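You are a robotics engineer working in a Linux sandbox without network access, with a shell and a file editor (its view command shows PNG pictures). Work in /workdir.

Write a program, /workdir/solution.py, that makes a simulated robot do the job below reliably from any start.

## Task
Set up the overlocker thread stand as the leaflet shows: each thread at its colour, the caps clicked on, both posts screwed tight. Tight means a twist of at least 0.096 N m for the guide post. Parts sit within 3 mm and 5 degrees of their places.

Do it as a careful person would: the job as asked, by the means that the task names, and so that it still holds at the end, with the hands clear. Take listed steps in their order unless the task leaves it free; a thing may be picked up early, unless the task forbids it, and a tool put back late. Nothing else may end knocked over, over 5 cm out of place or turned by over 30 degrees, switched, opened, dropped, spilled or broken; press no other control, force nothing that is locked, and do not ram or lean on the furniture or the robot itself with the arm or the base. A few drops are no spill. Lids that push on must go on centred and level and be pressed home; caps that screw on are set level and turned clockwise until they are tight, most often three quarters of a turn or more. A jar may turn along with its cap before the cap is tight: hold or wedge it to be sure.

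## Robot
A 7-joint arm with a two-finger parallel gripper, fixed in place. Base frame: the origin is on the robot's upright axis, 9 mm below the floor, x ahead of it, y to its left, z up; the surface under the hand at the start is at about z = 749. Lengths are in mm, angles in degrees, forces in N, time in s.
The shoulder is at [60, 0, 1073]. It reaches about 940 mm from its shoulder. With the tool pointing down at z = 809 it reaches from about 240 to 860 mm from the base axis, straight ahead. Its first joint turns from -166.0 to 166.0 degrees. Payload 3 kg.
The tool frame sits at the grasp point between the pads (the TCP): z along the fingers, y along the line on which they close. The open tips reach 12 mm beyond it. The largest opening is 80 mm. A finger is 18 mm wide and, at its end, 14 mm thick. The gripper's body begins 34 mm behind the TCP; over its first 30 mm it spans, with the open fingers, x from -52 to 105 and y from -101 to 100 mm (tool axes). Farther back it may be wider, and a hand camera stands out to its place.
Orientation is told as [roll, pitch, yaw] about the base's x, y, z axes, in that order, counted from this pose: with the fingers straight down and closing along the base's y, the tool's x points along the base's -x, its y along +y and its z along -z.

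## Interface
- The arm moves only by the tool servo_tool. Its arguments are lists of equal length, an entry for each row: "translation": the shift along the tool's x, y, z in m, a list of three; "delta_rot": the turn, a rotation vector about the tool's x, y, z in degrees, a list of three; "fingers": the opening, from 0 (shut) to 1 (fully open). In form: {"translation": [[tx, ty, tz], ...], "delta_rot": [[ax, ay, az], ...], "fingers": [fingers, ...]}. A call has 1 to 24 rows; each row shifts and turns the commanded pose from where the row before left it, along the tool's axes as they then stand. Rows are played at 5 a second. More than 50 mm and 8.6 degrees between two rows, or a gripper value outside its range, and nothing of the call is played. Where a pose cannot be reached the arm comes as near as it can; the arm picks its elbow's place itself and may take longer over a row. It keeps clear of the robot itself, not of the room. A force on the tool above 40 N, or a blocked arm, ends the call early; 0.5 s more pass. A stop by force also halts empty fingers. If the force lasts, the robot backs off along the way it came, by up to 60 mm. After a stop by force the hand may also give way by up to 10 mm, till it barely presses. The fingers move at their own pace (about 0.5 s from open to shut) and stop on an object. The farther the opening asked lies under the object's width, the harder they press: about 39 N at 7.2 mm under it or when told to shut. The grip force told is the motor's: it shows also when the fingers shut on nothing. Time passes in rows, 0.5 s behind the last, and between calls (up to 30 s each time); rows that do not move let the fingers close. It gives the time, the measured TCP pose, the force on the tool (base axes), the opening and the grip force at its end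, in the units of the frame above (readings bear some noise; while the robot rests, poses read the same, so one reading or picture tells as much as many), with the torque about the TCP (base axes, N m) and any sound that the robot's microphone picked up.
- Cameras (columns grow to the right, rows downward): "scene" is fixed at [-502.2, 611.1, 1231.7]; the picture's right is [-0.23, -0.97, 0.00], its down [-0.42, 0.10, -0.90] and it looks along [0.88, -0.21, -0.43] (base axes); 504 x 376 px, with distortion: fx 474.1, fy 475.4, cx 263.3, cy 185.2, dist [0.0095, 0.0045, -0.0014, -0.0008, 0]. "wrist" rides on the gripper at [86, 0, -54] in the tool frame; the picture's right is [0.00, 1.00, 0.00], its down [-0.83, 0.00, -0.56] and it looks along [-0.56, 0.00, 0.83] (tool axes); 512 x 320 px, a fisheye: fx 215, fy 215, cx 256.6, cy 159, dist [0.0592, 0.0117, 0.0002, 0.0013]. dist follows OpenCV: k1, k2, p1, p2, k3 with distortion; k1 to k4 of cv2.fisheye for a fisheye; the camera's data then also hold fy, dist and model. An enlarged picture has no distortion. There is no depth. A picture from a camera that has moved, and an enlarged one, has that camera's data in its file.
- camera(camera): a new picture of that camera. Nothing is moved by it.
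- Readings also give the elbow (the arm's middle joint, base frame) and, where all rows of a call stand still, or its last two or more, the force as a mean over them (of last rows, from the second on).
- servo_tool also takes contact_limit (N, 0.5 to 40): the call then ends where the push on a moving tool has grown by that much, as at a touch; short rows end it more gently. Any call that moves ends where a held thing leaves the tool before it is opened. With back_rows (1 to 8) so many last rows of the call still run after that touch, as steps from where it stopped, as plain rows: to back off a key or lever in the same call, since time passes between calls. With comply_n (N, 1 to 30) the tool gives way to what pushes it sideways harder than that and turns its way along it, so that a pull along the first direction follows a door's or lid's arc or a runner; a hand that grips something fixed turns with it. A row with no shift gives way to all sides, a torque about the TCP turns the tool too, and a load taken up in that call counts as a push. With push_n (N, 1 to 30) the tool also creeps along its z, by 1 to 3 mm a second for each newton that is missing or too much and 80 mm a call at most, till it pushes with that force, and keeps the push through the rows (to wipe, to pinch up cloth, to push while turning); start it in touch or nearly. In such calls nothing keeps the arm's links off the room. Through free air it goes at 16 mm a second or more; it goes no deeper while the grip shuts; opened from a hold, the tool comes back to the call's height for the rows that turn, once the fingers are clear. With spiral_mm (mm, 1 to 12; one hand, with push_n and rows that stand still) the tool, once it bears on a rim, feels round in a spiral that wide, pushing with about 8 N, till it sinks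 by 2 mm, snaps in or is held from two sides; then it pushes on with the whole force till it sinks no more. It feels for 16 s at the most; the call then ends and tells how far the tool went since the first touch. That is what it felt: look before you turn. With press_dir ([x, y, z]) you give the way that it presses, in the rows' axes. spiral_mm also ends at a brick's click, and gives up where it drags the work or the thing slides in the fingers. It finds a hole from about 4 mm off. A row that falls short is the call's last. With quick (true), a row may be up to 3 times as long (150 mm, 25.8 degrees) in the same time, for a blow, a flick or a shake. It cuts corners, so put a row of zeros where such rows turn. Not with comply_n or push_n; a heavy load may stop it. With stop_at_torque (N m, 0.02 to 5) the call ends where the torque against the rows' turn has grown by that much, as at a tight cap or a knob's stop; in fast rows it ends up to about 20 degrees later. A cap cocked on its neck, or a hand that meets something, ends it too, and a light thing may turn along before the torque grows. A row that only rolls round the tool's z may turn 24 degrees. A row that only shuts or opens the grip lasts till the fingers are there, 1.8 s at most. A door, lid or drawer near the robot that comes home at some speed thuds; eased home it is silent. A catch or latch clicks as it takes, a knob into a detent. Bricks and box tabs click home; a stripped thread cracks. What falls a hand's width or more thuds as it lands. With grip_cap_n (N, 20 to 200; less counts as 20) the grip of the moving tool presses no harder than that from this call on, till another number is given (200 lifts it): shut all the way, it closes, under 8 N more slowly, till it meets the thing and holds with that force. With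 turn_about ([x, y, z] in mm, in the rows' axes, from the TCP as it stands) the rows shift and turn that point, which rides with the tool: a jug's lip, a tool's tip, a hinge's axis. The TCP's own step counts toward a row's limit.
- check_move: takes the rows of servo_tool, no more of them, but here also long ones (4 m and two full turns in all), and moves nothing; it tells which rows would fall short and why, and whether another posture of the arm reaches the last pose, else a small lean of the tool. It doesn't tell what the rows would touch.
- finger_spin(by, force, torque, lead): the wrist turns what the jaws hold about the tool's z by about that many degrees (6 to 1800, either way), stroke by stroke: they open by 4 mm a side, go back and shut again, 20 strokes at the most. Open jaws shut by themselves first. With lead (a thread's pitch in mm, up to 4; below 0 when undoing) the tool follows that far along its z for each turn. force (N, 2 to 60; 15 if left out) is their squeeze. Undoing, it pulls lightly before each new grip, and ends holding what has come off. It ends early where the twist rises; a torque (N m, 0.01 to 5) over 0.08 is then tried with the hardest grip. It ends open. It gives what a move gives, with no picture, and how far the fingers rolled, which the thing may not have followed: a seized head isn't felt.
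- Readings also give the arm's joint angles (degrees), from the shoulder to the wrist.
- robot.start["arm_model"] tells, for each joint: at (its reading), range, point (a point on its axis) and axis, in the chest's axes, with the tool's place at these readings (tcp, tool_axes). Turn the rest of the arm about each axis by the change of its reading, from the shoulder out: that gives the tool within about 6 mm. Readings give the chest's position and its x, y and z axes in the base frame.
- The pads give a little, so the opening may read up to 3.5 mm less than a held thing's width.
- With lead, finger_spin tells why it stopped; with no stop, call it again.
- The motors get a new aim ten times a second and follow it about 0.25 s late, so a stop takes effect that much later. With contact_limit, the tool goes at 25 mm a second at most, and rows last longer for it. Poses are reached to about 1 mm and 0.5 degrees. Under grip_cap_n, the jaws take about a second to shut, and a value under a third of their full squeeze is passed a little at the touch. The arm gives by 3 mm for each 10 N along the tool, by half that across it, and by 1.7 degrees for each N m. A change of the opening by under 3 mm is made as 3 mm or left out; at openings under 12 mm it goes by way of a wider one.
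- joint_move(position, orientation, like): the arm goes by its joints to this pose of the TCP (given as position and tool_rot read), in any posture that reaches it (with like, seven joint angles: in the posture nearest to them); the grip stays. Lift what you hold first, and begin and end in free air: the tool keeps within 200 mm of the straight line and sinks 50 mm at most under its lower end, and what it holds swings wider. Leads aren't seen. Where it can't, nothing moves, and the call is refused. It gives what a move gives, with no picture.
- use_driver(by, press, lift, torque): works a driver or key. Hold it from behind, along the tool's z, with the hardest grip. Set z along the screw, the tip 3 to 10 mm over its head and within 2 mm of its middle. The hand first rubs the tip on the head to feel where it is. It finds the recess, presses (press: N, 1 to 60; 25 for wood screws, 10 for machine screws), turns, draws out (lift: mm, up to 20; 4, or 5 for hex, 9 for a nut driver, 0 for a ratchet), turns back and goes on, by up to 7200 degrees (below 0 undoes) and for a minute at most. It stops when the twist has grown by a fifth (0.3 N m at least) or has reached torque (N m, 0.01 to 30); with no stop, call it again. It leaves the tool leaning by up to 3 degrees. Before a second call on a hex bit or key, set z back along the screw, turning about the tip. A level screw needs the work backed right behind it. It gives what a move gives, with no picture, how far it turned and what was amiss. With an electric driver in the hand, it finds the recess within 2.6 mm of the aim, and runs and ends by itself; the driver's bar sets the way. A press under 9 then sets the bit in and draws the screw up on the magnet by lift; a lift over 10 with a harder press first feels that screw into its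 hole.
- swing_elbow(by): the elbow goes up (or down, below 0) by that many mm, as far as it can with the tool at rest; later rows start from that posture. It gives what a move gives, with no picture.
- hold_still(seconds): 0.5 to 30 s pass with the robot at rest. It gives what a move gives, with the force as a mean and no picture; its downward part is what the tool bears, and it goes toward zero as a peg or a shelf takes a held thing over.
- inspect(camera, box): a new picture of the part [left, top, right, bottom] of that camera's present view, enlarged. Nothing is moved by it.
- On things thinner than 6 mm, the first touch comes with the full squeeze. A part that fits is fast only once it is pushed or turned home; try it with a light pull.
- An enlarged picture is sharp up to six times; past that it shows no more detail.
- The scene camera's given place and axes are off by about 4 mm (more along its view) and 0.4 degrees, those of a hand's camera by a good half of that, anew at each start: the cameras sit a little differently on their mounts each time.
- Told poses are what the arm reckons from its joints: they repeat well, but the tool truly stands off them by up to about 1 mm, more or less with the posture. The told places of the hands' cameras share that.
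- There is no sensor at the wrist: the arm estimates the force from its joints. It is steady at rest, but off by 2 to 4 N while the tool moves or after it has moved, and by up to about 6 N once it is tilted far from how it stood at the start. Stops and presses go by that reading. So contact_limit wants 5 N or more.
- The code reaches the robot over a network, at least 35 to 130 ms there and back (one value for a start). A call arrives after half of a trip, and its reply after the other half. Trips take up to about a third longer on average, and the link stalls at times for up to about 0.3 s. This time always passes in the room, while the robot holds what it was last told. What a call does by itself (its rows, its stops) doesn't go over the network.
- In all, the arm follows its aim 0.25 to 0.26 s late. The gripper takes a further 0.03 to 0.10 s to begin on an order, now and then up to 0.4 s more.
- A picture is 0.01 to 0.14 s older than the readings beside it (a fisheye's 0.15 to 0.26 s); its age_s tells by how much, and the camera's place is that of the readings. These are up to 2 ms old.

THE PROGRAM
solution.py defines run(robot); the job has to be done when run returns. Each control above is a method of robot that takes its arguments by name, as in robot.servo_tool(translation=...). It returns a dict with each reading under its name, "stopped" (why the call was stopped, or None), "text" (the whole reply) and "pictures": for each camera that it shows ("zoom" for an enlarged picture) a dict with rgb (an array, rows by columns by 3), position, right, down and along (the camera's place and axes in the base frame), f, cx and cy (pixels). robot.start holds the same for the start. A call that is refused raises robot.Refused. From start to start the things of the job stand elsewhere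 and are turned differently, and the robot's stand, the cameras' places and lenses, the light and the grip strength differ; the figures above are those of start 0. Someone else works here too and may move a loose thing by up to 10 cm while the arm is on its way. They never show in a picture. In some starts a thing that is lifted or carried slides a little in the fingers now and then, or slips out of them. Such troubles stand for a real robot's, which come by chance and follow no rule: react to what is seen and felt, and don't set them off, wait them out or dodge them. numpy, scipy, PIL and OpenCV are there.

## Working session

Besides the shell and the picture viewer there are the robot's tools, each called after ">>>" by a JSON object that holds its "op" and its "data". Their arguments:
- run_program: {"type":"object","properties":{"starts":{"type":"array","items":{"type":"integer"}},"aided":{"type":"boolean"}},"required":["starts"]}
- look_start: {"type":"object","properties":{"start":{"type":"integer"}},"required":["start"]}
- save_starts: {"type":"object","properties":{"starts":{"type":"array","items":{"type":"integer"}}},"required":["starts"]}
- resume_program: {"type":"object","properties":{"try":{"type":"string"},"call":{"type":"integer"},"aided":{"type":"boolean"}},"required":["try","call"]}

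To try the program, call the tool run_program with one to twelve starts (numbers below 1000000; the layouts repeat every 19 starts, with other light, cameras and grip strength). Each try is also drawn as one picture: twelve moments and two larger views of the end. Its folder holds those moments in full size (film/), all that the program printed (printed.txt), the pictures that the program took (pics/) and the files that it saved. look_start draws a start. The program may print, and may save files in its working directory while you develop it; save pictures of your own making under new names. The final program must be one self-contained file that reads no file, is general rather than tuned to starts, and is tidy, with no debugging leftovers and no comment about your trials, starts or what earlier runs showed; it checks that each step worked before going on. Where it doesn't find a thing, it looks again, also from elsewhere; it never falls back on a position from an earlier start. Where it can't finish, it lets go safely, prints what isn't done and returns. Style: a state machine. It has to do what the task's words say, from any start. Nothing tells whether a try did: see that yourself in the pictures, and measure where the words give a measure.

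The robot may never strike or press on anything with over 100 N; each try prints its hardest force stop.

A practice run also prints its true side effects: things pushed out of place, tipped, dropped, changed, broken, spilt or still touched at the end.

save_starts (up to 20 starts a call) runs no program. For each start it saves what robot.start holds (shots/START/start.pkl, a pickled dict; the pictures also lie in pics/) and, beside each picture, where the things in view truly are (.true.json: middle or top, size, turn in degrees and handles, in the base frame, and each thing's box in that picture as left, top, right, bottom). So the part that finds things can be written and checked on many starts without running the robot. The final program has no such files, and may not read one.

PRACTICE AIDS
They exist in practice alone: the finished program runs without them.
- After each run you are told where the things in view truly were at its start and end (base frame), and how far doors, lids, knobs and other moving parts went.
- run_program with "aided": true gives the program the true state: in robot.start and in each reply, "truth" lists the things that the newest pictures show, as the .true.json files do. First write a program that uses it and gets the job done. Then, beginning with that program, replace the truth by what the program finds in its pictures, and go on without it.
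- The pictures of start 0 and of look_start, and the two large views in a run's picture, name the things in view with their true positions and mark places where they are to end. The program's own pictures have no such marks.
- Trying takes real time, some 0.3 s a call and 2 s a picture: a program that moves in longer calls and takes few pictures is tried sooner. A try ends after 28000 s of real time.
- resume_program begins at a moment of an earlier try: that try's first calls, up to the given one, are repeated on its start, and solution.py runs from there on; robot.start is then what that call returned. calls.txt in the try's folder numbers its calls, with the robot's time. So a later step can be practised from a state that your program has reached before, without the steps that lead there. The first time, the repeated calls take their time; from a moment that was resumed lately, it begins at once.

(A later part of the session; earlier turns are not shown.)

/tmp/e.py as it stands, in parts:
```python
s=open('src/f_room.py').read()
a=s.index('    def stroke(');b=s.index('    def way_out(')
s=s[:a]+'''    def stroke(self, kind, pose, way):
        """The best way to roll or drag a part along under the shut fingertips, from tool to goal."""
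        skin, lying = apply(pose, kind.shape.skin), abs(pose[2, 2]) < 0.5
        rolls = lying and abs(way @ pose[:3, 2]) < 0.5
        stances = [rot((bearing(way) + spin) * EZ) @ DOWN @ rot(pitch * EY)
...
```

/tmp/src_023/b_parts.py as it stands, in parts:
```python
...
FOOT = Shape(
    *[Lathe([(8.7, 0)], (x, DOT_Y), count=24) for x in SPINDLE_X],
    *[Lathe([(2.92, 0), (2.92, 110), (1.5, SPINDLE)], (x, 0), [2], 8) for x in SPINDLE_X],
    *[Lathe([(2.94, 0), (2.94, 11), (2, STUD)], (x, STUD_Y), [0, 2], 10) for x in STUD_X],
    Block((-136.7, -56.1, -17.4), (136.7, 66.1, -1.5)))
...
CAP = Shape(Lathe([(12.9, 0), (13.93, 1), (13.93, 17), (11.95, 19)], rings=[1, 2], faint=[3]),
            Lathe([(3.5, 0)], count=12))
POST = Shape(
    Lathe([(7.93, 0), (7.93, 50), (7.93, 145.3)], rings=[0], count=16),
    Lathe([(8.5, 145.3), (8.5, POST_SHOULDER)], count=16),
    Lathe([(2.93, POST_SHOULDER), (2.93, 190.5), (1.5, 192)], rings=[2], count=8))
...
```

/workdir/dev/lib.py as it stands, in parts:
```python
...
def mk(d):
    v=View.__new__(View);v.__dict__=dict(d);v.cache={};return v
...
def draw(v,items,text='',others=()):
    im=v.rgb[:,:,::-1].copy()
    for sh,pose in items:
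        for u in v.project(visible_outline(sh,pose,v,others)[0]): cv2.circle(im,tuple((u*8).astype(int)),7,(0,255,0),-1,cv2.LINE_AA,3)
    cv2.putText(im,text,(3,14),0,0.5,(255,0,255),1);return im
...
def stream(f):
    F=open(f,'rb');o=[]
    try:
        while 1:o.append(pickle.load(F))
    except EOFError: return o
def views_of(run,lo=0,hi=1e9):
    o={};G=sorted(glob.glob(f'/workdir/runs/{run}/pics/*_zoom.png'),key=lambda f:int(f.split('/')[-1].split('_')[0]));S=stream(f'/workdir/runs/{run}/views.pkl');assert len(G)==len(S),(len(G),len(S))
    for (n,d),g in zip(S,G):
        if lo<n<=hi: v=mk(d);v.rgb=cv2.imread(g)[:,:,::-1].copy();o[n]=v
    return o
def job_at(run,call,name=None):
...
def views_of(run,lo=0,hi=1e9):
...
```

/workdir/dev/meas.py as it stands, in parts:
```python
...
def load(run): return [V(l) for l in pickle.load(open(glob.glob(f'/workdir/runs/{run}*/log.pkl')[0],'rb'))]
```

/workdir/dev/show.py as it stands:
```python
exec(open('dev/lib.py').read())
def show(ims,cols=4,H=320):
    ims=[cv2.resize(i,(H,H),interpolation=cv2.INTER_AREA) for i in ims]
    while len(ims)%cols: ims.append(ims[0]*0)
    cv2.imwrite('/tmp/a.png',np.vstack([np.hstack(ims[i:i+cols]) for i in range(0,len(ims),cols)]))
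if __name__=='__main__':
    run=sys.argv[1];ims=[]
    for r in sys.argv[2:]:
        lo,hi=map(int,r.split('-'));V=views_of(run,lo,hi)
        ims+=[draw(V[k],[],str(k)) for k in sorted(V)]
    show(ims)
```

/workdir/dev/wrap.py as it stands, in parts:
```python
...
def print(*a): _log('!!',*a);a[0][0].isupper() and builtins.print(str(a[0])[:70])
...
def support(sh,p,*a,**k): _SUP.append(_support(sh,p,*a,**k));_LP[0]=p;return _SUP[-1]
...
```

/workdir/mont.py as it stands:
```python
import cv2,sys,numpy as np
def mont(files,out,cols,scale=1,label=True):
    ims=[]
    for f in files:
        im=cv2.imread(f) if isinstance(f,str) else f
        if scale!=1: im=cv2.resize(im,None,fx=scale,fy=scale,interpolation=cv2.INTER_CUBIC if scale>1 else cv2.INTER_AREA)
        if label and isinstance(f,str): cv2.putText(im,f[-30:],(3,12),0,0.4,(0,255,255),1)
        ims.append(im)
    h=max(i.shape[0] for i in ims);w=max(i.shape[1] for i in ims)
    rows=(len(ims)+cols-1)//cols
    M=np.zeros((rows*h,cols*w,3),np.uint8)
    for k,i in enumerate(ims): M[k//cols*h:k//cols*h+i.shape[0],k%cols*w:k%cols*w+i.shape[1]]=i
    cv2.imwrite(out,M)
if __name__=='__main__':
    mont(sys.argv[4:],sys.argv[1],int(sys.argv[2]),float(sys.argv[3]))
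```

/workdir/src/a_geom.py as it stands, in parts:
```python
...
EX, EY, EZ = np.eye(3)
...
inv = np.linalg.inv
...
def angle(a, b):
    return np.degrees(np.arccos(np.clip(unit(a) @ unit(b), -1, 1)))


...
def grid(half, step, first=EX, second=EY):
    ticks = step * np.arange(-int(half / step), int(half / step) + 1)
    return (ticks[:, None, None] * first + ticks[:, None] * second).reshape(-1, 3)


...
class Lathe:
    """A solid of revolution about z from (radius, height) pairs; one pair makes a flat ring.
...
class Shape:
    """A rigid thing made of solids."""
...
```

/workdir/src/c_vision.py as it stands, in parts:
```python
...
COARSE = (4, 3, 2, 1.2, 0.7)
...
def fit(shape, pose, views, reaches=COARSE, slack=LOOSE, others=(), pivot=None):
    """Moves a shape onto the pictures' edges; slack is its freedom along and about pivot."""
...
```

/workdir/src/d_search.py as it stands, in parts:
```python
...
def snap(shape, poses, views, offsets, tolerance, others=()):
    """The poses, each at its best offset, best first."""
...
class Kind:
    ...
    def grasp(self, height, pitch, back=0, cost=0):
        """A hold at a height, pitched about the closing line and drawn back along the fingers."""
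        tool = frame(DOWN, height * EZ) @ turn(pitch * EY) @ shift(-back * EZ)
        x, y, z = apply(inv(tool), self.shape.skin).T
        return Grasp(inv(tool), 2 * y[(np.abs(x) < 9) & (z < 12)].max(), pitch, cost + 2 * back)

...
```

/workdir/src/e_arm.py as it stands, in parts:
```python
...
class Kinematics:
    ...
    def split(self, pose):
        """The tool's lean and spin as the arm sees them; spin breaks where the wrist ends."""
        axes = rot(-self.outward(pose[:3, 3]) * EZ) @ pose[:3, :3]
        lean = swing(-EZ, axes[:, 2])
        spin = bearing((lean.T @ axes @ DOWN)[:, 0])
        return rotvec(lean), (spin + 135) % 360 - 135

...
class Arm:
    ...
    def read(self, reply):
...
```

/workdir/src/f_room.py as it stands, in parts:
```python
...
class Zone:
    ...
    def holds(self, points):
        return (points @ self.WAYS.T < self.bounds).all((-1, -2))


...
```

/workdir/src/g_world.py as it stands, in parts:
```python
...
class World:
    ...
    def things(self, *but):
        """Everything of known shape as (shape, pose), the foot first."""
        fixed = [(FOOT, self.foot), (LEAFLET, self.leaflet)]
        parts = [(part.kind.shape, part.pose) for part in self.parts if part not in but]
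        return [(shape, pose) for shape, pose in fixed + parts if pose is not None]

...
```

```bash
cd /workdir && grep -H -B2 "STOP.*limit at" runs/01[3-9]*/trace.txt runs/02[0-4]*/trace.txt | cut -c6-130 | head -50; sed -n 500,504p runs/025_start50/calls.txt; python dev/show.py 025_start50 495-502 && cp /tmp/a.png /tmp/b.png && python dev/show.py 025_start38 775-784 && python -c "
import cv2,numpy as np
cv2.imwrite('/tmp/a.png',np.vstack([cv2.imread('/tmp/b.png'),cv2.imread('/tmp/a.png')]))"
```

```text
017_start24/trace.txt-   probe False left [ 0.2  0.  -0.3] F [0.4 1.8 2. ]
017_start24/trace.txt-   tip [-0.1  0.1] -6.3 centring cone
017_start24/trace.txt:   STOP stopped in row 13: the force on the tool passed its limit at 40 N (the readings are from after 

017_start48/trace.txt-   probe False left [ 0.  -0.1 -0.2] F [-2.4 -0.8 -0.9]
017_start48/trace.txt-   tip [0.5 0. ] -6.2 yellow thread
017_start48/trace.txt:   STOP stopped in row 23: the force on the tool passed its limit at 40 N (the readings are from after 

017_start55/trace.txt-   probe False left [-0.2 -0.3  0.2] F [ 0.5  1.6 -1. ]
017_start55/trace.txt-   tip [0.3 0.4] -5.8 yellow thread
017_start55/trace.txt:   STOP stopped in row 23: the force on the tool passed its limit at 40 N (the readings are from after 

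019_start13/trace.txt-   grasp [  3.9 695.8 748.4] t0.4 cost 0 pitch 0 w 27.8 (array([ 0.1, -0.4,  0. ]), np.float64(54.27445
019_start13/trace.txt-   probe False left [ 0.  -0.1  0.2] F [-0.1 -0.2  1.3]
019_start13/trace.txt:   STOP stopped in row 1: the force on the tool passed its limit at 48 N (the readings are from after t

023_start20/trace.txt-   tip [ 0.1 -0.3] -5.8 green thread
023_start20/trace.txt-   probe False left [0.9 0.3 0.7] F [-0.2 -2.6 -0.6]
023_start20/trace.txt:   STOP stopped in row 8: the force on the tool passed its limit at 40 N (the readings are from after t
500 814.2 s inspect
501 815.0 s servo_tool
502 817.0 s servo_tool
503 818.0 s servo_tool
504 819.3 s servo_tool
```

View /tmp/a.png

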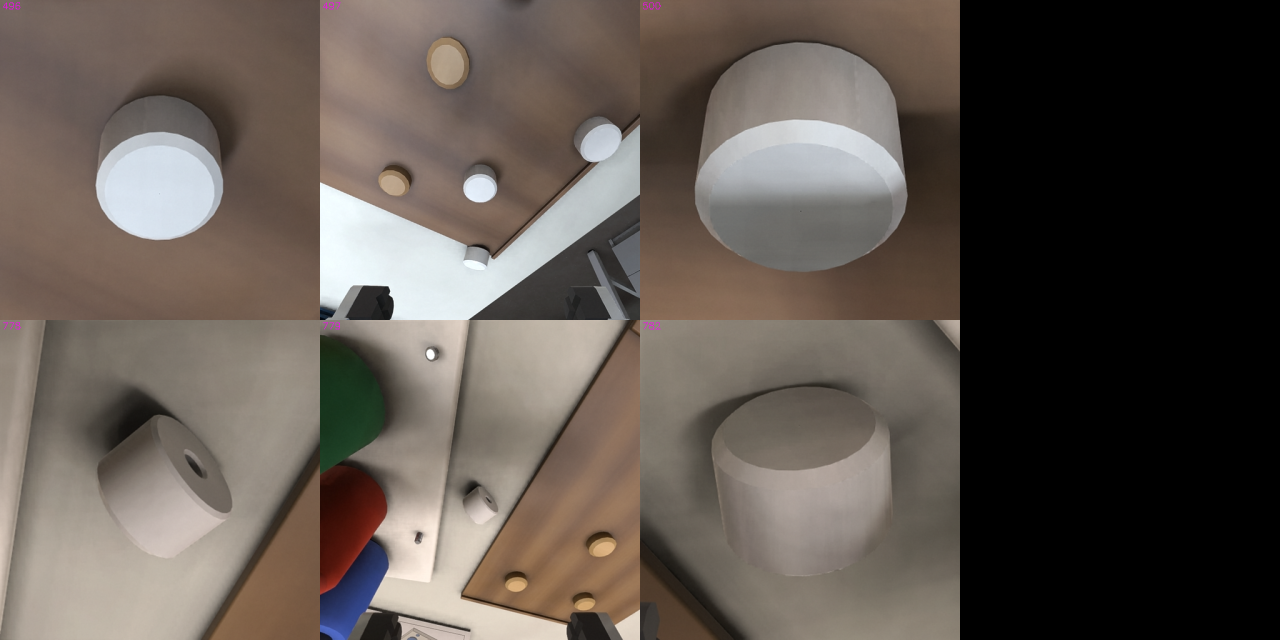

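```bash
cd /workdir && grep -h -A1 "   grasp" runs/01[89]*/trace.txt runs/02[35]*/trace.txt | grep -B1 "probe True" | grep -v "^--" | sed 's/(array.*//' | cut -c1-80 | paste - - ; sed -n 396,406p runs/025_start38/trace.txt | cut -c1-100; sed -n 449,600p runs/025_start59/trace.txt | grep -v "^CHOOSE\|elbow\|^MAKE\|nudge\|^PICK\|^LOOK" | cut -c1-110
```

```text
   grasp [207.7 496.8 750. ] t0.5 cost 0 pitch 0 w 27.8 	   probe True left [-0.5  0.4  3.6] F [-1.6  3.4  1.4]
   grasp [248.9 431.5 750. ] t0.4 cost 0 pitch 0 w 27.8 	   probe True left [ 0.3 -0.4  3.2] F [-1.2  1.8 -0.2]
   grasp [759.7 238.  745.1] t0.3 cost 0 pitch 0 w 27.8 	   probe True left [ 0.7 -0.4 11.5] F [-1.1  0.1 -0.4]
   grasp [586.5 120.2 744.6] t0.2 cost 0 pitch 0 w 27.8 	   probe True left [-0.1 -0.4  3.6] F [-0.7 -2.1 -0.4]
   grasp [759.6 238.1 744.8] t0.3 cost 0 pitch 0 w 27.8 	   probe True left [ 0.4 -0.  11.6] F [-0.5  0.2  0.3]
   grasp [221.3 521.6 746.3] t0.2 cost 0 pitch 0 w 27.8 	   probe True left [ 0.  -0.1  3.4] F [0.9 0.2 1.9]
   grasp [368.3 586.4 743.9] t0.7 cost 0 pitch 0 w 27.8 	   probe True left [ 0.1 -0.4  3.4] F [-1.8  2.6  1.9]
   grasp [164.1 628.5 748.5] t0.3 cost 0 pitch 0 w 27.8 	   probe True left [ 0.1 -0.3 11.2] F [-0.1 -3.   3.7]
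   grasp [  3.9 695.5 748.8] t0.2 cost 0 pitch 0 w 27.8 	   probe True left [-0.1  0.7 11.2] F [-0.4  1.4  2.6]
   grasp [ 37.1 685.2 739.8] t4.6 cost 11 pitch 0 w 27.8 	   probe True left [0.2 0.9 3.9] F [-0.1 -1.   1.8]
   grasp [141.  488.6 742. ] t0.3 cost 0 pitch 0 w 27.8 	   probe True left [0.4 0.6 2.6] F [ 0.3 -1.3  1.2]
   grasp [ 10.  584.6 740.7] t23.7 cost 3 pitch -15 w 27.8 	   probe True left [ 0.2 -0.2  4. ] F [-0.4 -0.7  0.7]
   grasp [412.3 397.9 739.7] t0.2 cost 0 pitch 0 w 27.8 	   probe True left [0.7 0.3 3.2] F [ 0.7 -0.1  0.8]
   grasp [238.1 629.9 738.8] t0.3 cost 0 pitch 0 w 27.8 	   probe True left [-0.  -0.2 11.6] F [2.  0.1 2.7]
   grasp [132.  567.4 739.3] t0.4 cost 0 pitch 0 w 27.8 	   probe True left [0.3 0.1 3.1] F [ 1.7 -0.9  2.4]
   grasp [183.3 521.2 747.4] t0.1 cost 0 pitch 0 w 27.8 	   probe True left [ 0.  -1.   3.2] F [0.5 0.  1.6]
   grasp [326.1 695.  744.2] t17.0 cost 11 pitch 15 w 27.8 	   probe True left [-0.2  0.7  4.6] F [ 0.2  0.5 -2.7]
   grasp [110.3 498.8 751.2] t0.3 cost 2 pitch 0 w 27.8 	   probe True left [-0.2 -0.2  2.9] F [-1.3  2.   0.4]
   grasp [ 71.8 540.1 751.3] t0.2 cost 0 pitch 0 w 27.8 	   probe True left [-0.3  0.5  2.8] F [-0.1  1.2  1.1]
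   grasp [118.3 497.1 751.1] t0.3 cost 2 pitch 0 w 27.8 	   probe True left [1.  0.4 2.8] F [-0.8  1.   1.5]
   grasp [271.6 506.5 758. ] t83.0 cost 69 pitch 90 w 27.8 	   probe True left [-0.   0.   4.1] F [-1.2  0.2  2.3]
   grasp [251.9 605.5 755.9] t0.5 cost 0 pitch 0 w 27.8 	   probe True left [-0.5  0.1 11.2] F [-0.1 -0.1  1.2]
   grasp [252.2 606.4 755.7] t0.2 cost 0 pitch 0 w 27.8 	   probe True left [-0.1  0.2 11. ] F [-0.2 -1.4  5.4]
   grasp [ 10.1 584.7 754.5] t23.9 cost 3 pitch -15 w 27.8 	   probe True left [-0.6 -0.   3.9] F [0.1 0.2 1.3]
   grasp [141.  489.2 754.9] t0.2 cost 2 pitch 0 w 27.8 	   probe True left [0.3 0.5 3.1] F [-0.4  1.7  0.6]
   grasp [253.9 540.4 760.5] t83.2 cost 33 pitch -45 w 27.8 	   probe True left [0.4 0.5 2.7] F [-4.8  1.2 -2.4]
   held s0.87 moved 0.2 [13.8  0.2 11.1] [-40.3   1.  -40.7] 26.8
   probe False left [0.1 0.5 4.6] F [ 1.9  0.3 10.9]
   tip [ 0.2 -1.4] -1.4 cap
   held s0.86 moved 0.6 [13.4  0.1 11.5] [-39.7   0.9 -41.3] 26.8
   probe False left [0.1 0.  4.5] F [ 3.2 -2.1 12.6]
   tip [-1.5 -0. ] -1.5 cap
   held s0.93 moved 0.4 [13.2  0.4 11.3] [-39.8   0.5 -41.3] 26.8
   probe False left [0.3 0.3 4.8] F [ 1.1 -2.6 13.6]
   tip [ 1.9 -0.2] -1.2 cap
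!! insert: the cap does not find its pin
RECOVER c869 t1532 r1640 cap 11 
!! carry: test drop at 19/24
RECOVER c911 t1519 r1527 guide post 12 
   LOSE guide post [465.9 392.5 903.5] t0.3 [90.9 90.9 90.4 90.3]
SEARCH c914 t1522 r1529 guide post 12 ['guide post']
   detect guide post True ['0.82 [521.2 321.4 786.3] t93.0']
   grasp [676.9 -44.4 747.2] t0.0 cost 0 pitch 0 w 17.0 (array([-0.,  0.,  0.]), np.float64(37.5951923265967))
   probe False left [-0.8  0.4 -0.7] F [ 0.5  1.2 -0.5]
   gap 17.8 [ -0.2   0.3 163.6]
CARRY c940 t1597 r1617 guide post 12 
   held s0.81 moved 1.2 [ -1.2   0.7 163. ] [  0.4  -0.2 -57.3] 17.8
   foot s0.74 [-0.2 -0.2  0.4] -0.15
INSERT c945 t1608 r1628 guide post 12 
   held s0.85 moved 0.3 [ -1.1   0.6 163.2] [  0.5  -0.2 -57.3] 17.8
   probe True left [-0.  -0.4  6. ] F [-0.9  0.8  0.5]
   tip [-0.  -1.3] 0.0 guide post
   held s0.83 moved 1.9 [  0.2  -0.6 162.6] [  0.2   0.3 -57.3] 17.8
   probe True left [ 0.2  1.1 11.7] F [-1.2 -0.1  0.8]
   tip [-0.2  1. ] 5.7 guide post
   held s0.84 moved 0.9 [  0.6  -1.4 162.6] [ -0.1   0.6 -57.3] 17.8
   probe True left [ 0.  -1.   6.1] F [-1.4 -1.   0.9]
   tip [-1.5 -2.9] 0.1 guide post
   held s0.79 moved 2.5 [  3.   -1.8 162. ] [ -1.    0.6 -57.3] 17.8
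   probe True left [ 0.4  0.6 11.6] F [0.3 0.9 1.1]
   tip [0.5 1. ] 5.6 guide post
   held s0.81 moved 1.1 [  4.   -1.5 162.1] [ -1.2   0.6 -57.3] 17.8
   probe True left [ 0.4  0.7 11.5] F [-0.5  0.7  1.2]
   tip [0.3 2.2] 5.5 guide post
   held s0.77 moved 0.6 [  3.9  -1.5 161.5] [ -1.2   0.5 -57.3] 17.8
   probe True left [-0.9  0.1  6.6] F [-0.7 -1.   0.4]
   tip [ 0.4 -3.1] 0.6 guide post
   held s0.82 moved 1.5 [  5.3  -1.3 161.6] [ -1.6   0.6 -57.3] 17.8
   probe True left [ 1.   0.7 11.5] F [ 0.7 -0.2  0.4]
   tip [-2.9  1.2] 5.5 guide post
   held s0.83 moved 0.3 [  5.6  -1.4 161.5] [ -1.7   0.5 -57.3] 17.8
   probe True left [ 0.4  0.6 10.7] F [ 0.3  1.6 -0.8]
   tip [2.2 0.6] 4.7 guide post
!! insert: the guide post does not find its pin
RECOVER c977 t1646 r1730 guide post 12 
CARRY c979 t1649 r1736 guide post 12 
   held s0.76 moved 0.5 [  6.   -1.2 161.6] [ -1.9   0.4 -57.3] 17.8
   foot s0.88 [ 0.2 -0.3  0.3] 0.20
INSERT c983 t1656 r1744 guide post 12 
   held s0.81 moved 0.4 [  6.2  -0.9 161.5] [ -2.    0.3 -57.3] 17.8
   probe False left [-0.5  0.9  5.7] F [-1.9  1.  11.8]
   tip [-0.7  1.1] -0.3 guide post
   held s0.78 moved 3.2 [  7.7   1.8 160.7] [ -2.5  -0.6 -57.2] 17.8
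   probe True left [0.2 0.1 9.8] F [ 1.1  0.4 -1.9]
   tip [0.5 0.2] 3.8 guide post
   held s0.82 moved 1.4 [  9.    1.5 160.4] [ -2.9  -0.6 -57.2] 17.8
   probe True left [ 0.6 -0.6 10.3] F [ 0.8  0.7 -2. ]
   tip [-0.3 -0. ] 4.3 guide post
   held s0.85 moved 2.1 [ 10.9   0.6 160.5] [ -3.5  -0.3 -57.2] 17.8
   probe False left [ 0.  -0.1  5.9] F [-1.4 -1.3 10. ]
   tip [1.7 0.9] -0.0 guide post
   held s0.83 moved 1.0 [ 11.7   1.  160. ] [ -3.7  -0.3 -57.2] 17.8
   probe False left [-0.1  0.3  6.1] F [-1.  -0.5 10.2]
   tip [-0.   1.6] 0.1 guide post
   held s0.82 moved 0.5 [ 11.8   0.6 159.8] [ -3.8  -0.2 -57.2] 17.8
   probe False left [-0.1  0.  -0.1] F [-1.2 -0.3 -0.9]
   tip [ 0.1 -0.5] -6.1 guide post
   tip [ 0.1 -0.5] -6.1 guide post
   probe True left [ 0.3 -0.3  6.7] F [-2.6 -1.6  1. ]
VERIFY c1010 t1690 r1810 guide post 12 
   foot s0.79 [-0.4  0.2 -0.2] -0.12
   rise guide post s0.88 4.3 [ 0.4 -0.2  4.3] t0.0
SCREW c1018 t1700 r1817 guide post 12 
   grasp [429.7 407.  769.5] t0.1 cost 0 pitch 0 w 17.0 (array([-0.1, -0.1,  0. ]), np.float64(-36.78791111790
   probe False left [ 0.6  0.4 -0.3] F [ 1.5  1.1 -0.3]
   gap 17.8 [  0.7  -0.1 163.8]
   spin (1140.0, '') [429.3 407.2 929.8] [-0.6  0.4 -1.9]
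   spin (286.0, 'the twist at the wrist rose to the torque asked for') [429.1 407.4 929.3] [ 0.3 -0.8 -0.7]
   spin (2.0, 'the twist at the wrist rose to the torque asked for') [429.1 407.5 929.4] [-0.4  0.   0.1]
VERIFY c1028 t1823 r2005 guide post 12 
   foot s0.77 [-0.6  0.  -0.3] 0.11
   rise guide post s0.90 0.3 [ 0.9 -0.1  0.3] t0.0
   LOSE guide post [521.2 321.4 786.3] t93.0 [29.  51.  49.3 41.7]
   detect guide post True ['0.89 [512.9 316.9 773. ] t90.0']
   grasp [639.3 145.6 760.8] t0.6 cost 12 pitch 0 w 18.0 (array([-0.3,  0.5,  0. ]), np.float64(-69.7795349201
   probe False left [ 0.  -0.4 -0.4] F [ 1.   0.1 -0.3]
   gap 17.3 [ 0.3  0.2 12.8]
SET_DOWN c1068 t1891 r2069 guide bar  
   held s0.90 moved 0.2 [ 0.4 -0.  12.9] [ -0.2  -0.  -57.3] 17.3
   held s0.89 moved 0.4 [ 0.6 -0.1 13.2] [ -0.3   0.2 -57.3] 17.3
   probe True left [ 1.  -0.6  3.8] F [0.7 0.  0.9]
   grasp [512.9 317.1 772.7] t90.0 cost 86 pitch -120 w 15.8 (array([30. , -0.6,  0. ]), np.float64(88.8041666
   probe False left [ 0.4  0.1 -0.2] F [-0.4  3.1  0.2]
   probe False left [ 0.6 -0.4  0. ] F [ 1.8  2.9 -0.6]
   gap 14.9 [18.5  0.2  0.5]
SET_DOWN c1098 t1944 r2120 guide post  
   held s0.99 moved 2.9 [17.  -0.  -2.1] [-48.8   0.3  30. ] 15.1
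   heard thud
!! set_down: stopped in row 6: the held thing left the tool; the commanded pose is now the measured one
RECOVER c1101 t1951 r2157 guide post  
   LOSE guide post [512.7 317.6 931.2] t91.6 [54.4 95.4 96.2 98.7]
SEARCH c1104 t1956 r2159 guide post  ['guide post']
   detect guide post True []
   detect guide post True []
   detect guide post True []
!! Stopping: the guide post is nowhere to be seen.
LEAVE c1203 t2157 r2766 guide post  
!! Not done: guide post, guide bar
rss 303 cpu 809.020080201
```

```bash
cd /workdir && cat > dev/tries.py <<'E'
import glob,sys,re,collections
o=collections.defaultdict(list)
for pat in sys.argv[1:]:
  for f in sorted(glob.glob(f'runs/{pat}*/trace.txt')):
    for blk in re.split(r'\n(?=[A-Z])',open(f).read()):
        if blk.startswith('INSERT'):
            n=blk.count('   held');k=blk.split('\n')[0].split()[-2]
            o[k].append((n,f.split('/')[1][1:].replace('_start','/'),blk.split()[1],re.findall(r'held s([\d.]+)',blk)[:1]))
for k,x in o.items(): print(k,len(x),[a[:3] for a in x if a[0]>1],sorted(a[3][0] for a in x if a[3])[:4])
E
python dev/tries.py 018 019 02[345]; python - <<'E'
__name__='x';exec(open('dev/show.py').read())
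run='025_start59';j=job_at(run,945,'insert');V=views_of(run,940,952);print(list(V))
ims=[draw(v,[(POST,v.tool@j.grasp.held),(FOOT,j.world.foot)],str(c),j.world.things(j.part)[1:]) for c,v in V.items()]
print([i.shape for i in ims]);mont(ims[:3],'/tmp/a.png',3)
E
```

```text
cone 79 [] ['0.82', '0.82', '0.87', '0.87']
thread 74 [] ['0.79', '0.80', '0.80', '0.83']
cap 65 [(5, '18/25', 'c410'), (8, '18/46', 'c516'), (8, '19/13', 'c759'), (4, '19/13', 'c857'), (4, '23/23', 'c854'), (3, '23/34', 'c704'), (8, '25/38', 'c837'), (2, '25/50', 'c869')] ['0.80', '0.81', '0.82', '0.84']
post 25 [(2, '25/41', 'c887'), (8, '25/59', 'c945'), (6, '25/59', 'c983')] ['0.72', '0.78', '0.80', '0.81']
bar 8 [] ['0.80', '0.84', '0.85', '0.85']
[944, 945, 947, 951]
[(512, 512, 3), (512, 512, 3), (512, 512, 3), (512, 512, 3)]
```

View /tmp/a.png

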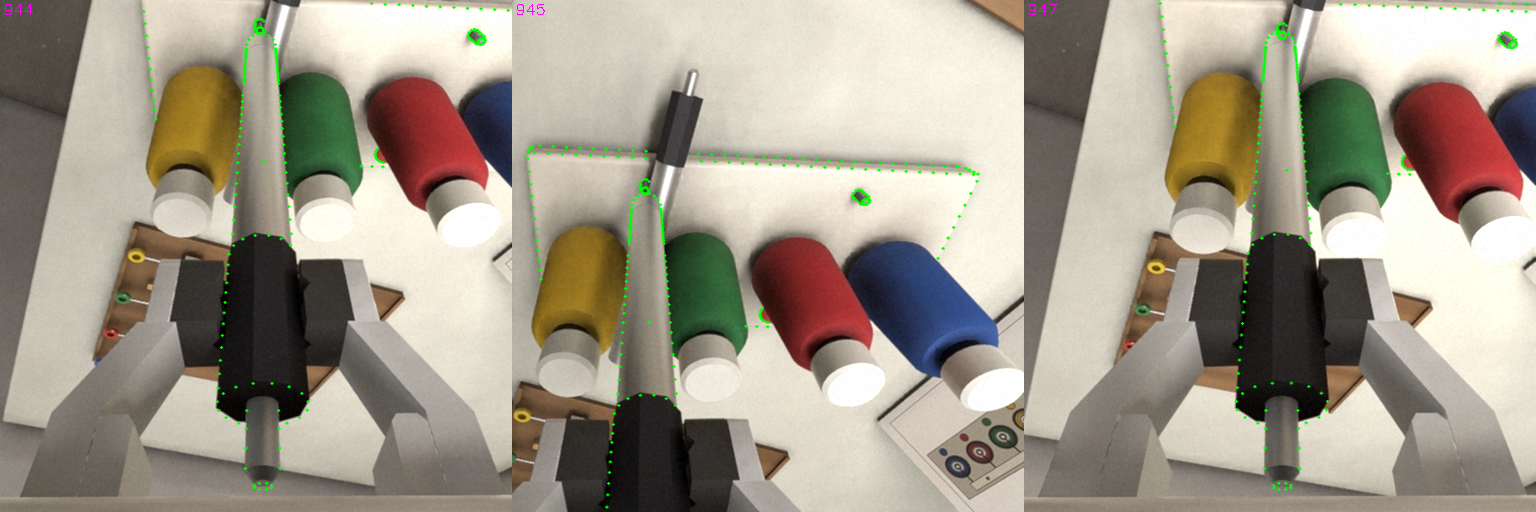

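```bash
cd /workdir && grep -B7 -A16 "^INSERT c410" runs/018_start25/trace.txt | cut -c1-90;  grep -B7 -A42 "^INSERT c516" runs/018_start46/trace.txt | grep -v "held s0.[89].*moved 0" | cut -c1-90
```

```text
PICK c398 t655 r681 cap 8 
   grasp [638.4 228.  745.2] t0.1 cost 0 pitch 0 w 27.8 (array([-0. ,  0.1,  0. ]), np.flo
   probe False left [0.  0.2 0.2] F [ 0.8 -0.1  0.4]
   gap 27.6 [-0.  -0.3 13.2]
CARRY c405 t668 r691 cap 8 
   held s0.94 moved 0.8 [-0.7  0.1 13.4] [  0.3   0.2 -57.3] 27.6
   foot s0.69 [ 0.6 -1.1  0.4] -0.02
INSERT c410 t677 r703 cap 8 
   held s0.91 moved 0.3 [-0.8  0.3 13.6] [  0.3   0.1 -57.3] 27.6
   probe False left [-0.2  0.6  3.8] F [-4.6  2.8  7.3]
   tip [-0.7  0.2] -2.2 cap
   held s0.92 moved 0.2 [-0.9  0.2 13.6] [  0.3   0.  -57.3] 27.6
   probe False left [-0.3  0.9  3.6] F [-3.8  1.5  4.8]
   tip [-0.9  0.4] -2.4 cap
   held s0.91 moved 0.1 [-1.   0.2 13.6] [  0.3   0.  -57.3] 27.6
   probe False left [0.  0.5 3.7] F [-3.8  0.7  7.2]
   tip [-1.5 -0. ] -2.3 cap
   held s0.93 moved 0.2 [-0.9  0.2 13.7] [  0.3   0.  -57.3] 27.6
   probe False left [0.2 1.5 4.2] F [-3.8  3.7  4.7]
   tip [-0.6 -0.1] -1.8 cap
   held s0.91 moved 0.2 [-0.9  0.1 13.5] [  0.3   0.  -57.3] 27.3
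   probe False left [ 0.5  0.8 -0.1] F [0.9 2.4 0.1]
   tip [-0.9  0.7] -6.1 cap
   tip [-0.9  0.7] -6.1 cap
PICK c504 t797 r804 cap 10 
   grasp [216.5 754.  745.1] t25.1 cost 1 pitch -30 w 27.8 (array([ 3.6, -3.3,  0. ]), np.
   probe False left [ 0.3 -0.4  1.3] F [-2.7 -1.1  3.3]
   gap 27.2 [ 6.   0.5 12.6]
CARRY c511 t810 r814 cap 10 
   held s0.82 moved 3.2 [ 8.7  0.7 10.9] [-28.9  -0.5 -49.5] 27.2
   foot s0.81 [-0.3  0.4  0.2] -0.00
INSERT c516 t819 r826 cap 10 
   probe False left [0.6 0.4 5.8] F [-5.1 -2.1 13.4]
   tip [ 0.1 -0.7] -0.2 cap
   probe True left [0.5 0.5 6.2] F [-0.9 -0.2  1.9]
   tip [ 0.  -0.7] 0.2 cap
   probe True left [0.7 0.5 6.1] F [-0.4 -1.4  0.9]
   tip [-0.7 -0.8] 0.1 cap
   held s0.77 moved 0.4 [ 9.1  0.7 10.8] [-29.2  -0.5 -49.3] 27.2
   probe False left [0.8 0.2 5.6] F [-2.9 -2.1 11.6]
   tip [ 1.2 -0.7] -0.4 cap
   probe True left [0.  0.  5.8] F [-1.4 -0.6  1.2]
   tip [-0.   0.9] -0.2 cap
   probe True left [0.2 0.2 6.1] F [-1.9 -0.8  0.7]
   tip [-0.1 -1.3] 0.0 cap
   probe False left [-0.   0.1  5.8] F [-4.8 -2.3 13.1]
   tip [-2.  -0.1] -0.2 cap
   probe False left [ 1.4 -1.5  0.5] F [-0.4 -3.2  0.9]
   tip [3.6 0.1] -5.5 cap
   tip [3.6 0.1] -5.5 cap
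   probe True left [ 2.7 -3.1  3.4] F [-1.4 -1.1  1.6]
VERIFY c551 t865 r895 cap 10 
   foot s0.94 [ 0.2 -0.5 -0.1] 0.00
   rise cap s0.97 1.5 [0.  0.4 1.5] t0.1
PRESS c559 t873 r903 cap 10 
   probe True left [-0.  -0.1  5.6] F [-0.3 -1.9  1.7]
   nudge [-0.  -0.  -1.5] 885.9 [-0.8 -2.5  4.8] 
   nudge [-0.  -0.  -1.5] 885.8 [-1.6 -3.3  6.9] 
   nudge [-0.  -0.  -1.5] 885.8 [-2.1 -3.8  8.9] 
   nudge [-0.  -0.  -1.5] 885.7 [-3.7 -4.8 12.7] 
   nudge [-0.  -0.  -1.5] 885.6 [-4.4 -5.4 14.8] 
   nudge [-0.  -0.  -1.5] 885.5 [-5.5 -6.4 18.4] 
   heard snap
   nudge [-0.  -0.  -1.5] 884.5 [-6.5 -7.  19.7] 
   nudge [ 0.   0.  18.5] 893.7 [-0.3 -1.5 -1. ] 
VERIFY c572 t893 r934 cap 10 
   foot s0.95 [ 0.2  0.1 -0.2] 0.04
```

```bash
cd /workdir && cat > dev/t29.py <<'E'
__name__='x';exec(open('dev/show.py').read())
ims=[]
for run,c in (('018_start46',516),('019_start13',857),('023_start23',854),('023_start34',704),('025_start38',837),('018_start25',410)):
    j=job_at(run,c,'insert');V=views_of(run,c-2,c)
    v=V[c-1];g0=[d for n,d in stream(f'runs/{run}/states.pkl') if n=='carry' and d['call']<c][-1]['grasp']
    print(run,g0[0][:3,3],j.grasp.held[:3,3],g0[0][:3,2],j.grasp.held[:3,2],g0[2],j.arm.mount[:3,3])
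    ims.append(draw(v,[(CAP,v.tool@j.grasp.held)],run) if c!=410 else draw(V[c],[(FOOT,j.world.foot)],run,j.world.things()[1:]))
show(ims,3,420)
E
python dev/t29.py
```

```text
018_start46 [ 5.98  0.54 12.61] [ 8.67  0.69 10.93] [-0.5   0.   -0.87] [-0.5  -0.01 -0.86] -30 [ 84.23  -1.62 -53.25]
019_start13 [ 9.77 -0.15 13.65] [10.71 -0.05 13.59] [-0.71  0.   -0.71] [-0.72  0.   -0.69] -45 [ 86.39   0.22 -54.37]
023_start23 [ 8.8  -0.21 13.8 ] [10.5   0.09 13.33] [-0.71 -0.01 -0.7 ] [-0.73 -0.01 -0.68] -45 [ 84.2    0.31 -55.73]
023_start34 [ 9.32 -0.31 15.05] [14.36 -0.14 11.9 ] [-0.71 -0.   -0.71] [-0.72 -0.   -0.69] -45 [ 88.56  -1.11 -58.48]
025_start38 [ 9.16 -0.18 13.75] [10.53 -0.15 13.37] [-0.71 -0.   -0.7 ] [-0.73  0.   -0.68] -45 [ 89.94  -2.02 -58.27]
018_start25 [-0.01 -0.27 13.18] [-0.72  0.06 13.37] [ 0.  0. -1.] [ 0.01  0.   -1.  ] 0 [ 86.87   0.91 -55.  ]
```

View /tmp/a.png

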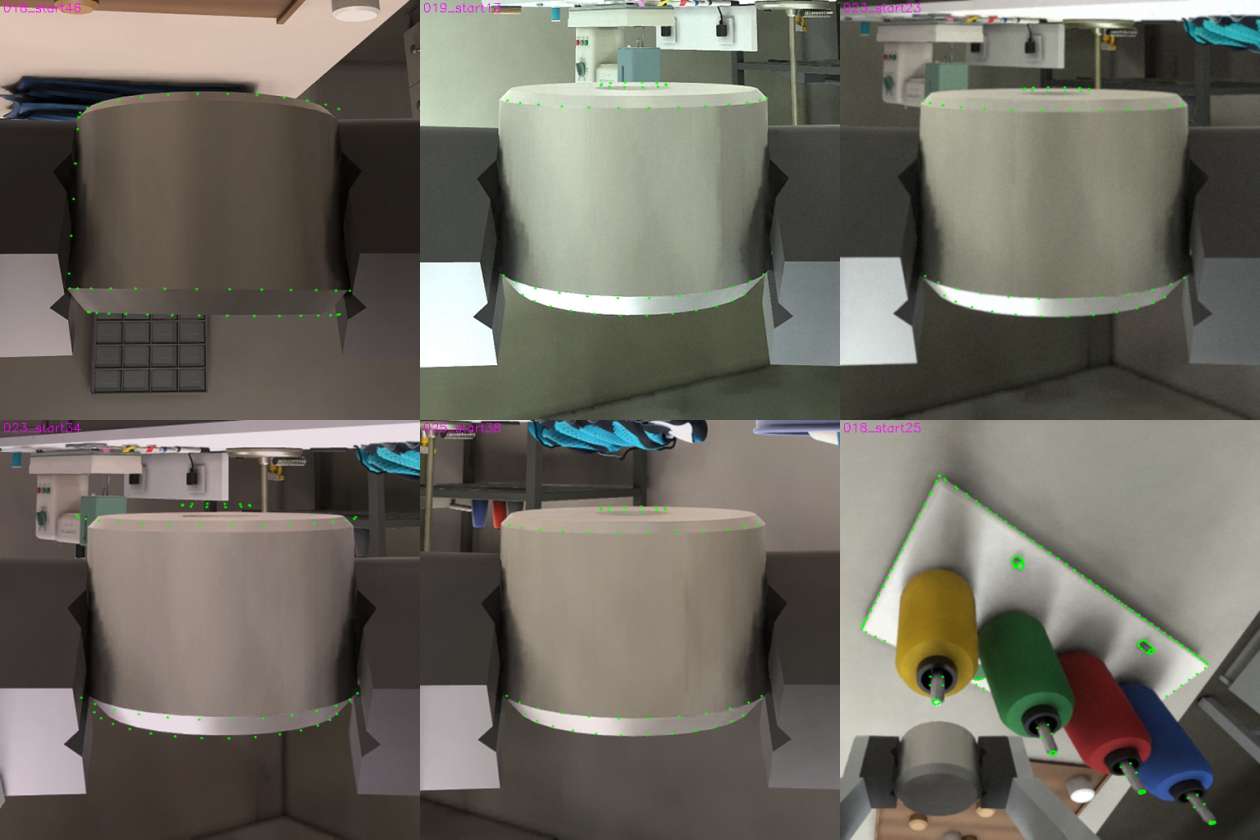

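```bash
cd /workdir && cat > dev/t30.py <<'E'
exec(open('dev/lib.py').read())
import os
if not os.path.exists('/tmp/holds.pkl'):
    H=[]
    for run in sorted(f.split('/')[-2] for p in ('018','019','023','025') for f in glob.glob(f'runs/{p}_*/views.pkl')):
        S=stream(f'runs/{run}/states.pkl')
        for (n0,_),(n,d),(n2,d2) in zip(S,S[1:],S[2:]):
            if n0=='pick' and n=='carry' and n2=='insert' and 8<=d['seat']<12:
                v=list(views_of(run,d['call'],d2['call']).values())[0];H.append((run,d['call'],d['grasp'],{k:x for k,x in v.__dict__.items() if k!='cache'}))
    pickle.dump(H,open('/tmp/holds.pkl','wb'))
H=pickle.load(open('/tmp/holds.pkl','rb'))
def test(shape):
    o={}
    for run,c,g,v in H:
        v=mk(v);T=v.tool;best=(0,0)
        for start in [T@g[0]]+snap(shape,[T@g[0]],[v],grid(3,1.,T[:3,0],T[:3,2]),1.):
            p=fit(shape,start,[v],COARSE[1:]+(0.5,),(4,1,4,3,8,2),pivot=T);s=support(shape,p,[v],least=.1)
            if s>best[0]: best=s,inv(T)@p
        ax=np.cross(g[0][:3,2],EY)
        o.setdefault(g[2],[]).append(((best[1]-g[0])[:3,3]@ax,best[0]))
    for k,x in sorted(o.items()):
        x=np.array(x);print(k,x[:,0].round(1) if len(x)<12 else (len(x),np.percentile(x[:,0],(0,10,50,90,100))),x[:,1].min().round(2))
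P=[(12.9,0),(13.93,1),(13.93,17),(11.95,19)];hole=Lathe([(3.5,0)],count=12)
test(CAP);print()
test(Shape(Lathe(P,rings=[1,2],faint=[0,3]),hole))
E
python dev/t30.py
```

```text
-60 [-2.2] 0.96
-45 [ 1.2  0.5 -0.2  1.3  6.3  5.7  1.4] 0.65
-30 [3.5] 0.8
-15 [ 0.6  0.5  1.8  0.9 -0.1  0.7  0.2] 0.91
0 (46, array([-0.94, -0.4 ,  0.07,  0.35,  1.37])) 0.83
15 [0.3] 0.93
60 [-0.4] 0.94

-60 [-0.1] 0.94
-45 [ 4.1 -0.4 -0.5  3.6  2.9 -0.9  1.5] 0.86
-30 [0.2] 0.96
-15 [ 0.2  0.4  0.7  0.5 -0.1  0.2  0.3] 0.92
0 (46, array([-0.94, -0.39,  0.08,  0.36,  1.41])) 0.84
15 [0.3] 0.93
60 [-0.4] 0.94
```

```bash
cd /workdir && cat > dev/t31.py <<'E'
__name__='x';exec(open('dev/show.py').read())
H=pickle.load(open('/tmp/holds.pkl','rb'));ims=[]
P=[(12.9,0),(13.93,1),(13.93,17),(11.95,19)];hole=Lathe([(3.5,0)],count=12)
shape=Shape(Lathe(P,rings=[1,2],faint=[0,3]),hole)
for run,c,g,v in H:
    if g[2]!=-45: continue
    v=mk(v);T=v.tool;r=[]
    for start in [T@g[0]]+snap(shape,[T@g[0]],[v],grid(3,1.,T[:3,0],T[:3,2]),1.):
      for reaches in (COARSE[1:]+(0.5,),(1.2,.7,.5,.3)):
        p=fit(shape,start,[v],reaches,(4,1,4,3,8,2),pivot=T);s=support(shape,p,[v],least=.1)
        r.append((s,p));print(f'{s:.2f}',(inv(T)@p-g[0])[[0,2],3].round(1),f'{angle((inv(T)@p)[:3,2],g[0][:3,2]):.1f}',end=' | ')
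    print(run,c);ims.append(draw(v,[(shape,max(r[::2],key=lambda x:x[0])[1])],run))
show([ims[i] for i in (0,3,4)],3,420)
E
python dev/t31.py
```

```text
0.86 [ 3.3 -2.4] 2.8 | 0.96 [ 0.1 -0.3] 0.1 | 0.84 [ 3.4 -2.5] 2.8 | 0.96 [ 0.1 -0.3] 0.1 | 019_start13 754
0.98 [-0.1  0.4] 0.2 | 0.98 [-0.1  0.4] 0.2 | 0.98 [-0.1  0.4] 0.2 | 0.98 [-0.1  0.4] 0.2 | 019_start13 853
0.97 [-0.5  0.1] 1.2 | 0.99 [ 0.2 -0.2] 0.4 | 0.97 [-0.5  0.1] 1.2 | 0.99 [ 0.2 -0.2] 0.4 | 023_start23 749
0.91 [ 3.2 -1.8] 2.2 | 0.98 [0.6 0. ] 0.2 | 0.92 [ 3.3 -1.8] 2.3 | 0.98 [0.6 0. ] 0.2 | 023_start23 849
0.89 [ 2.4 -1.6] 2.0 | 1.00 [ 0.3 -0.1] 0.4 | 0.89 [ 2.4 -1.6] 2.0 | 1.00 [ 0.3 -0.1] 0.4 | 023_start34 699
0.98 [-1.   0.3] 1.7 | 0.96 [-0.7  0.2] 0.9 | 0.97 [-1.5  0.5] 2.3 | 0.98 [-1.   0.3] 1.6 | 023_start34 791
0.88 [ 1.6 -0.6] 1.9 | 0.98 [ 0.3 -0. ] 0.1 | 0.88 [ 1.5 -0.5] 1.8 | 0.98 [ 0.3 -0. ] 0.1 | 025_start38 832
```

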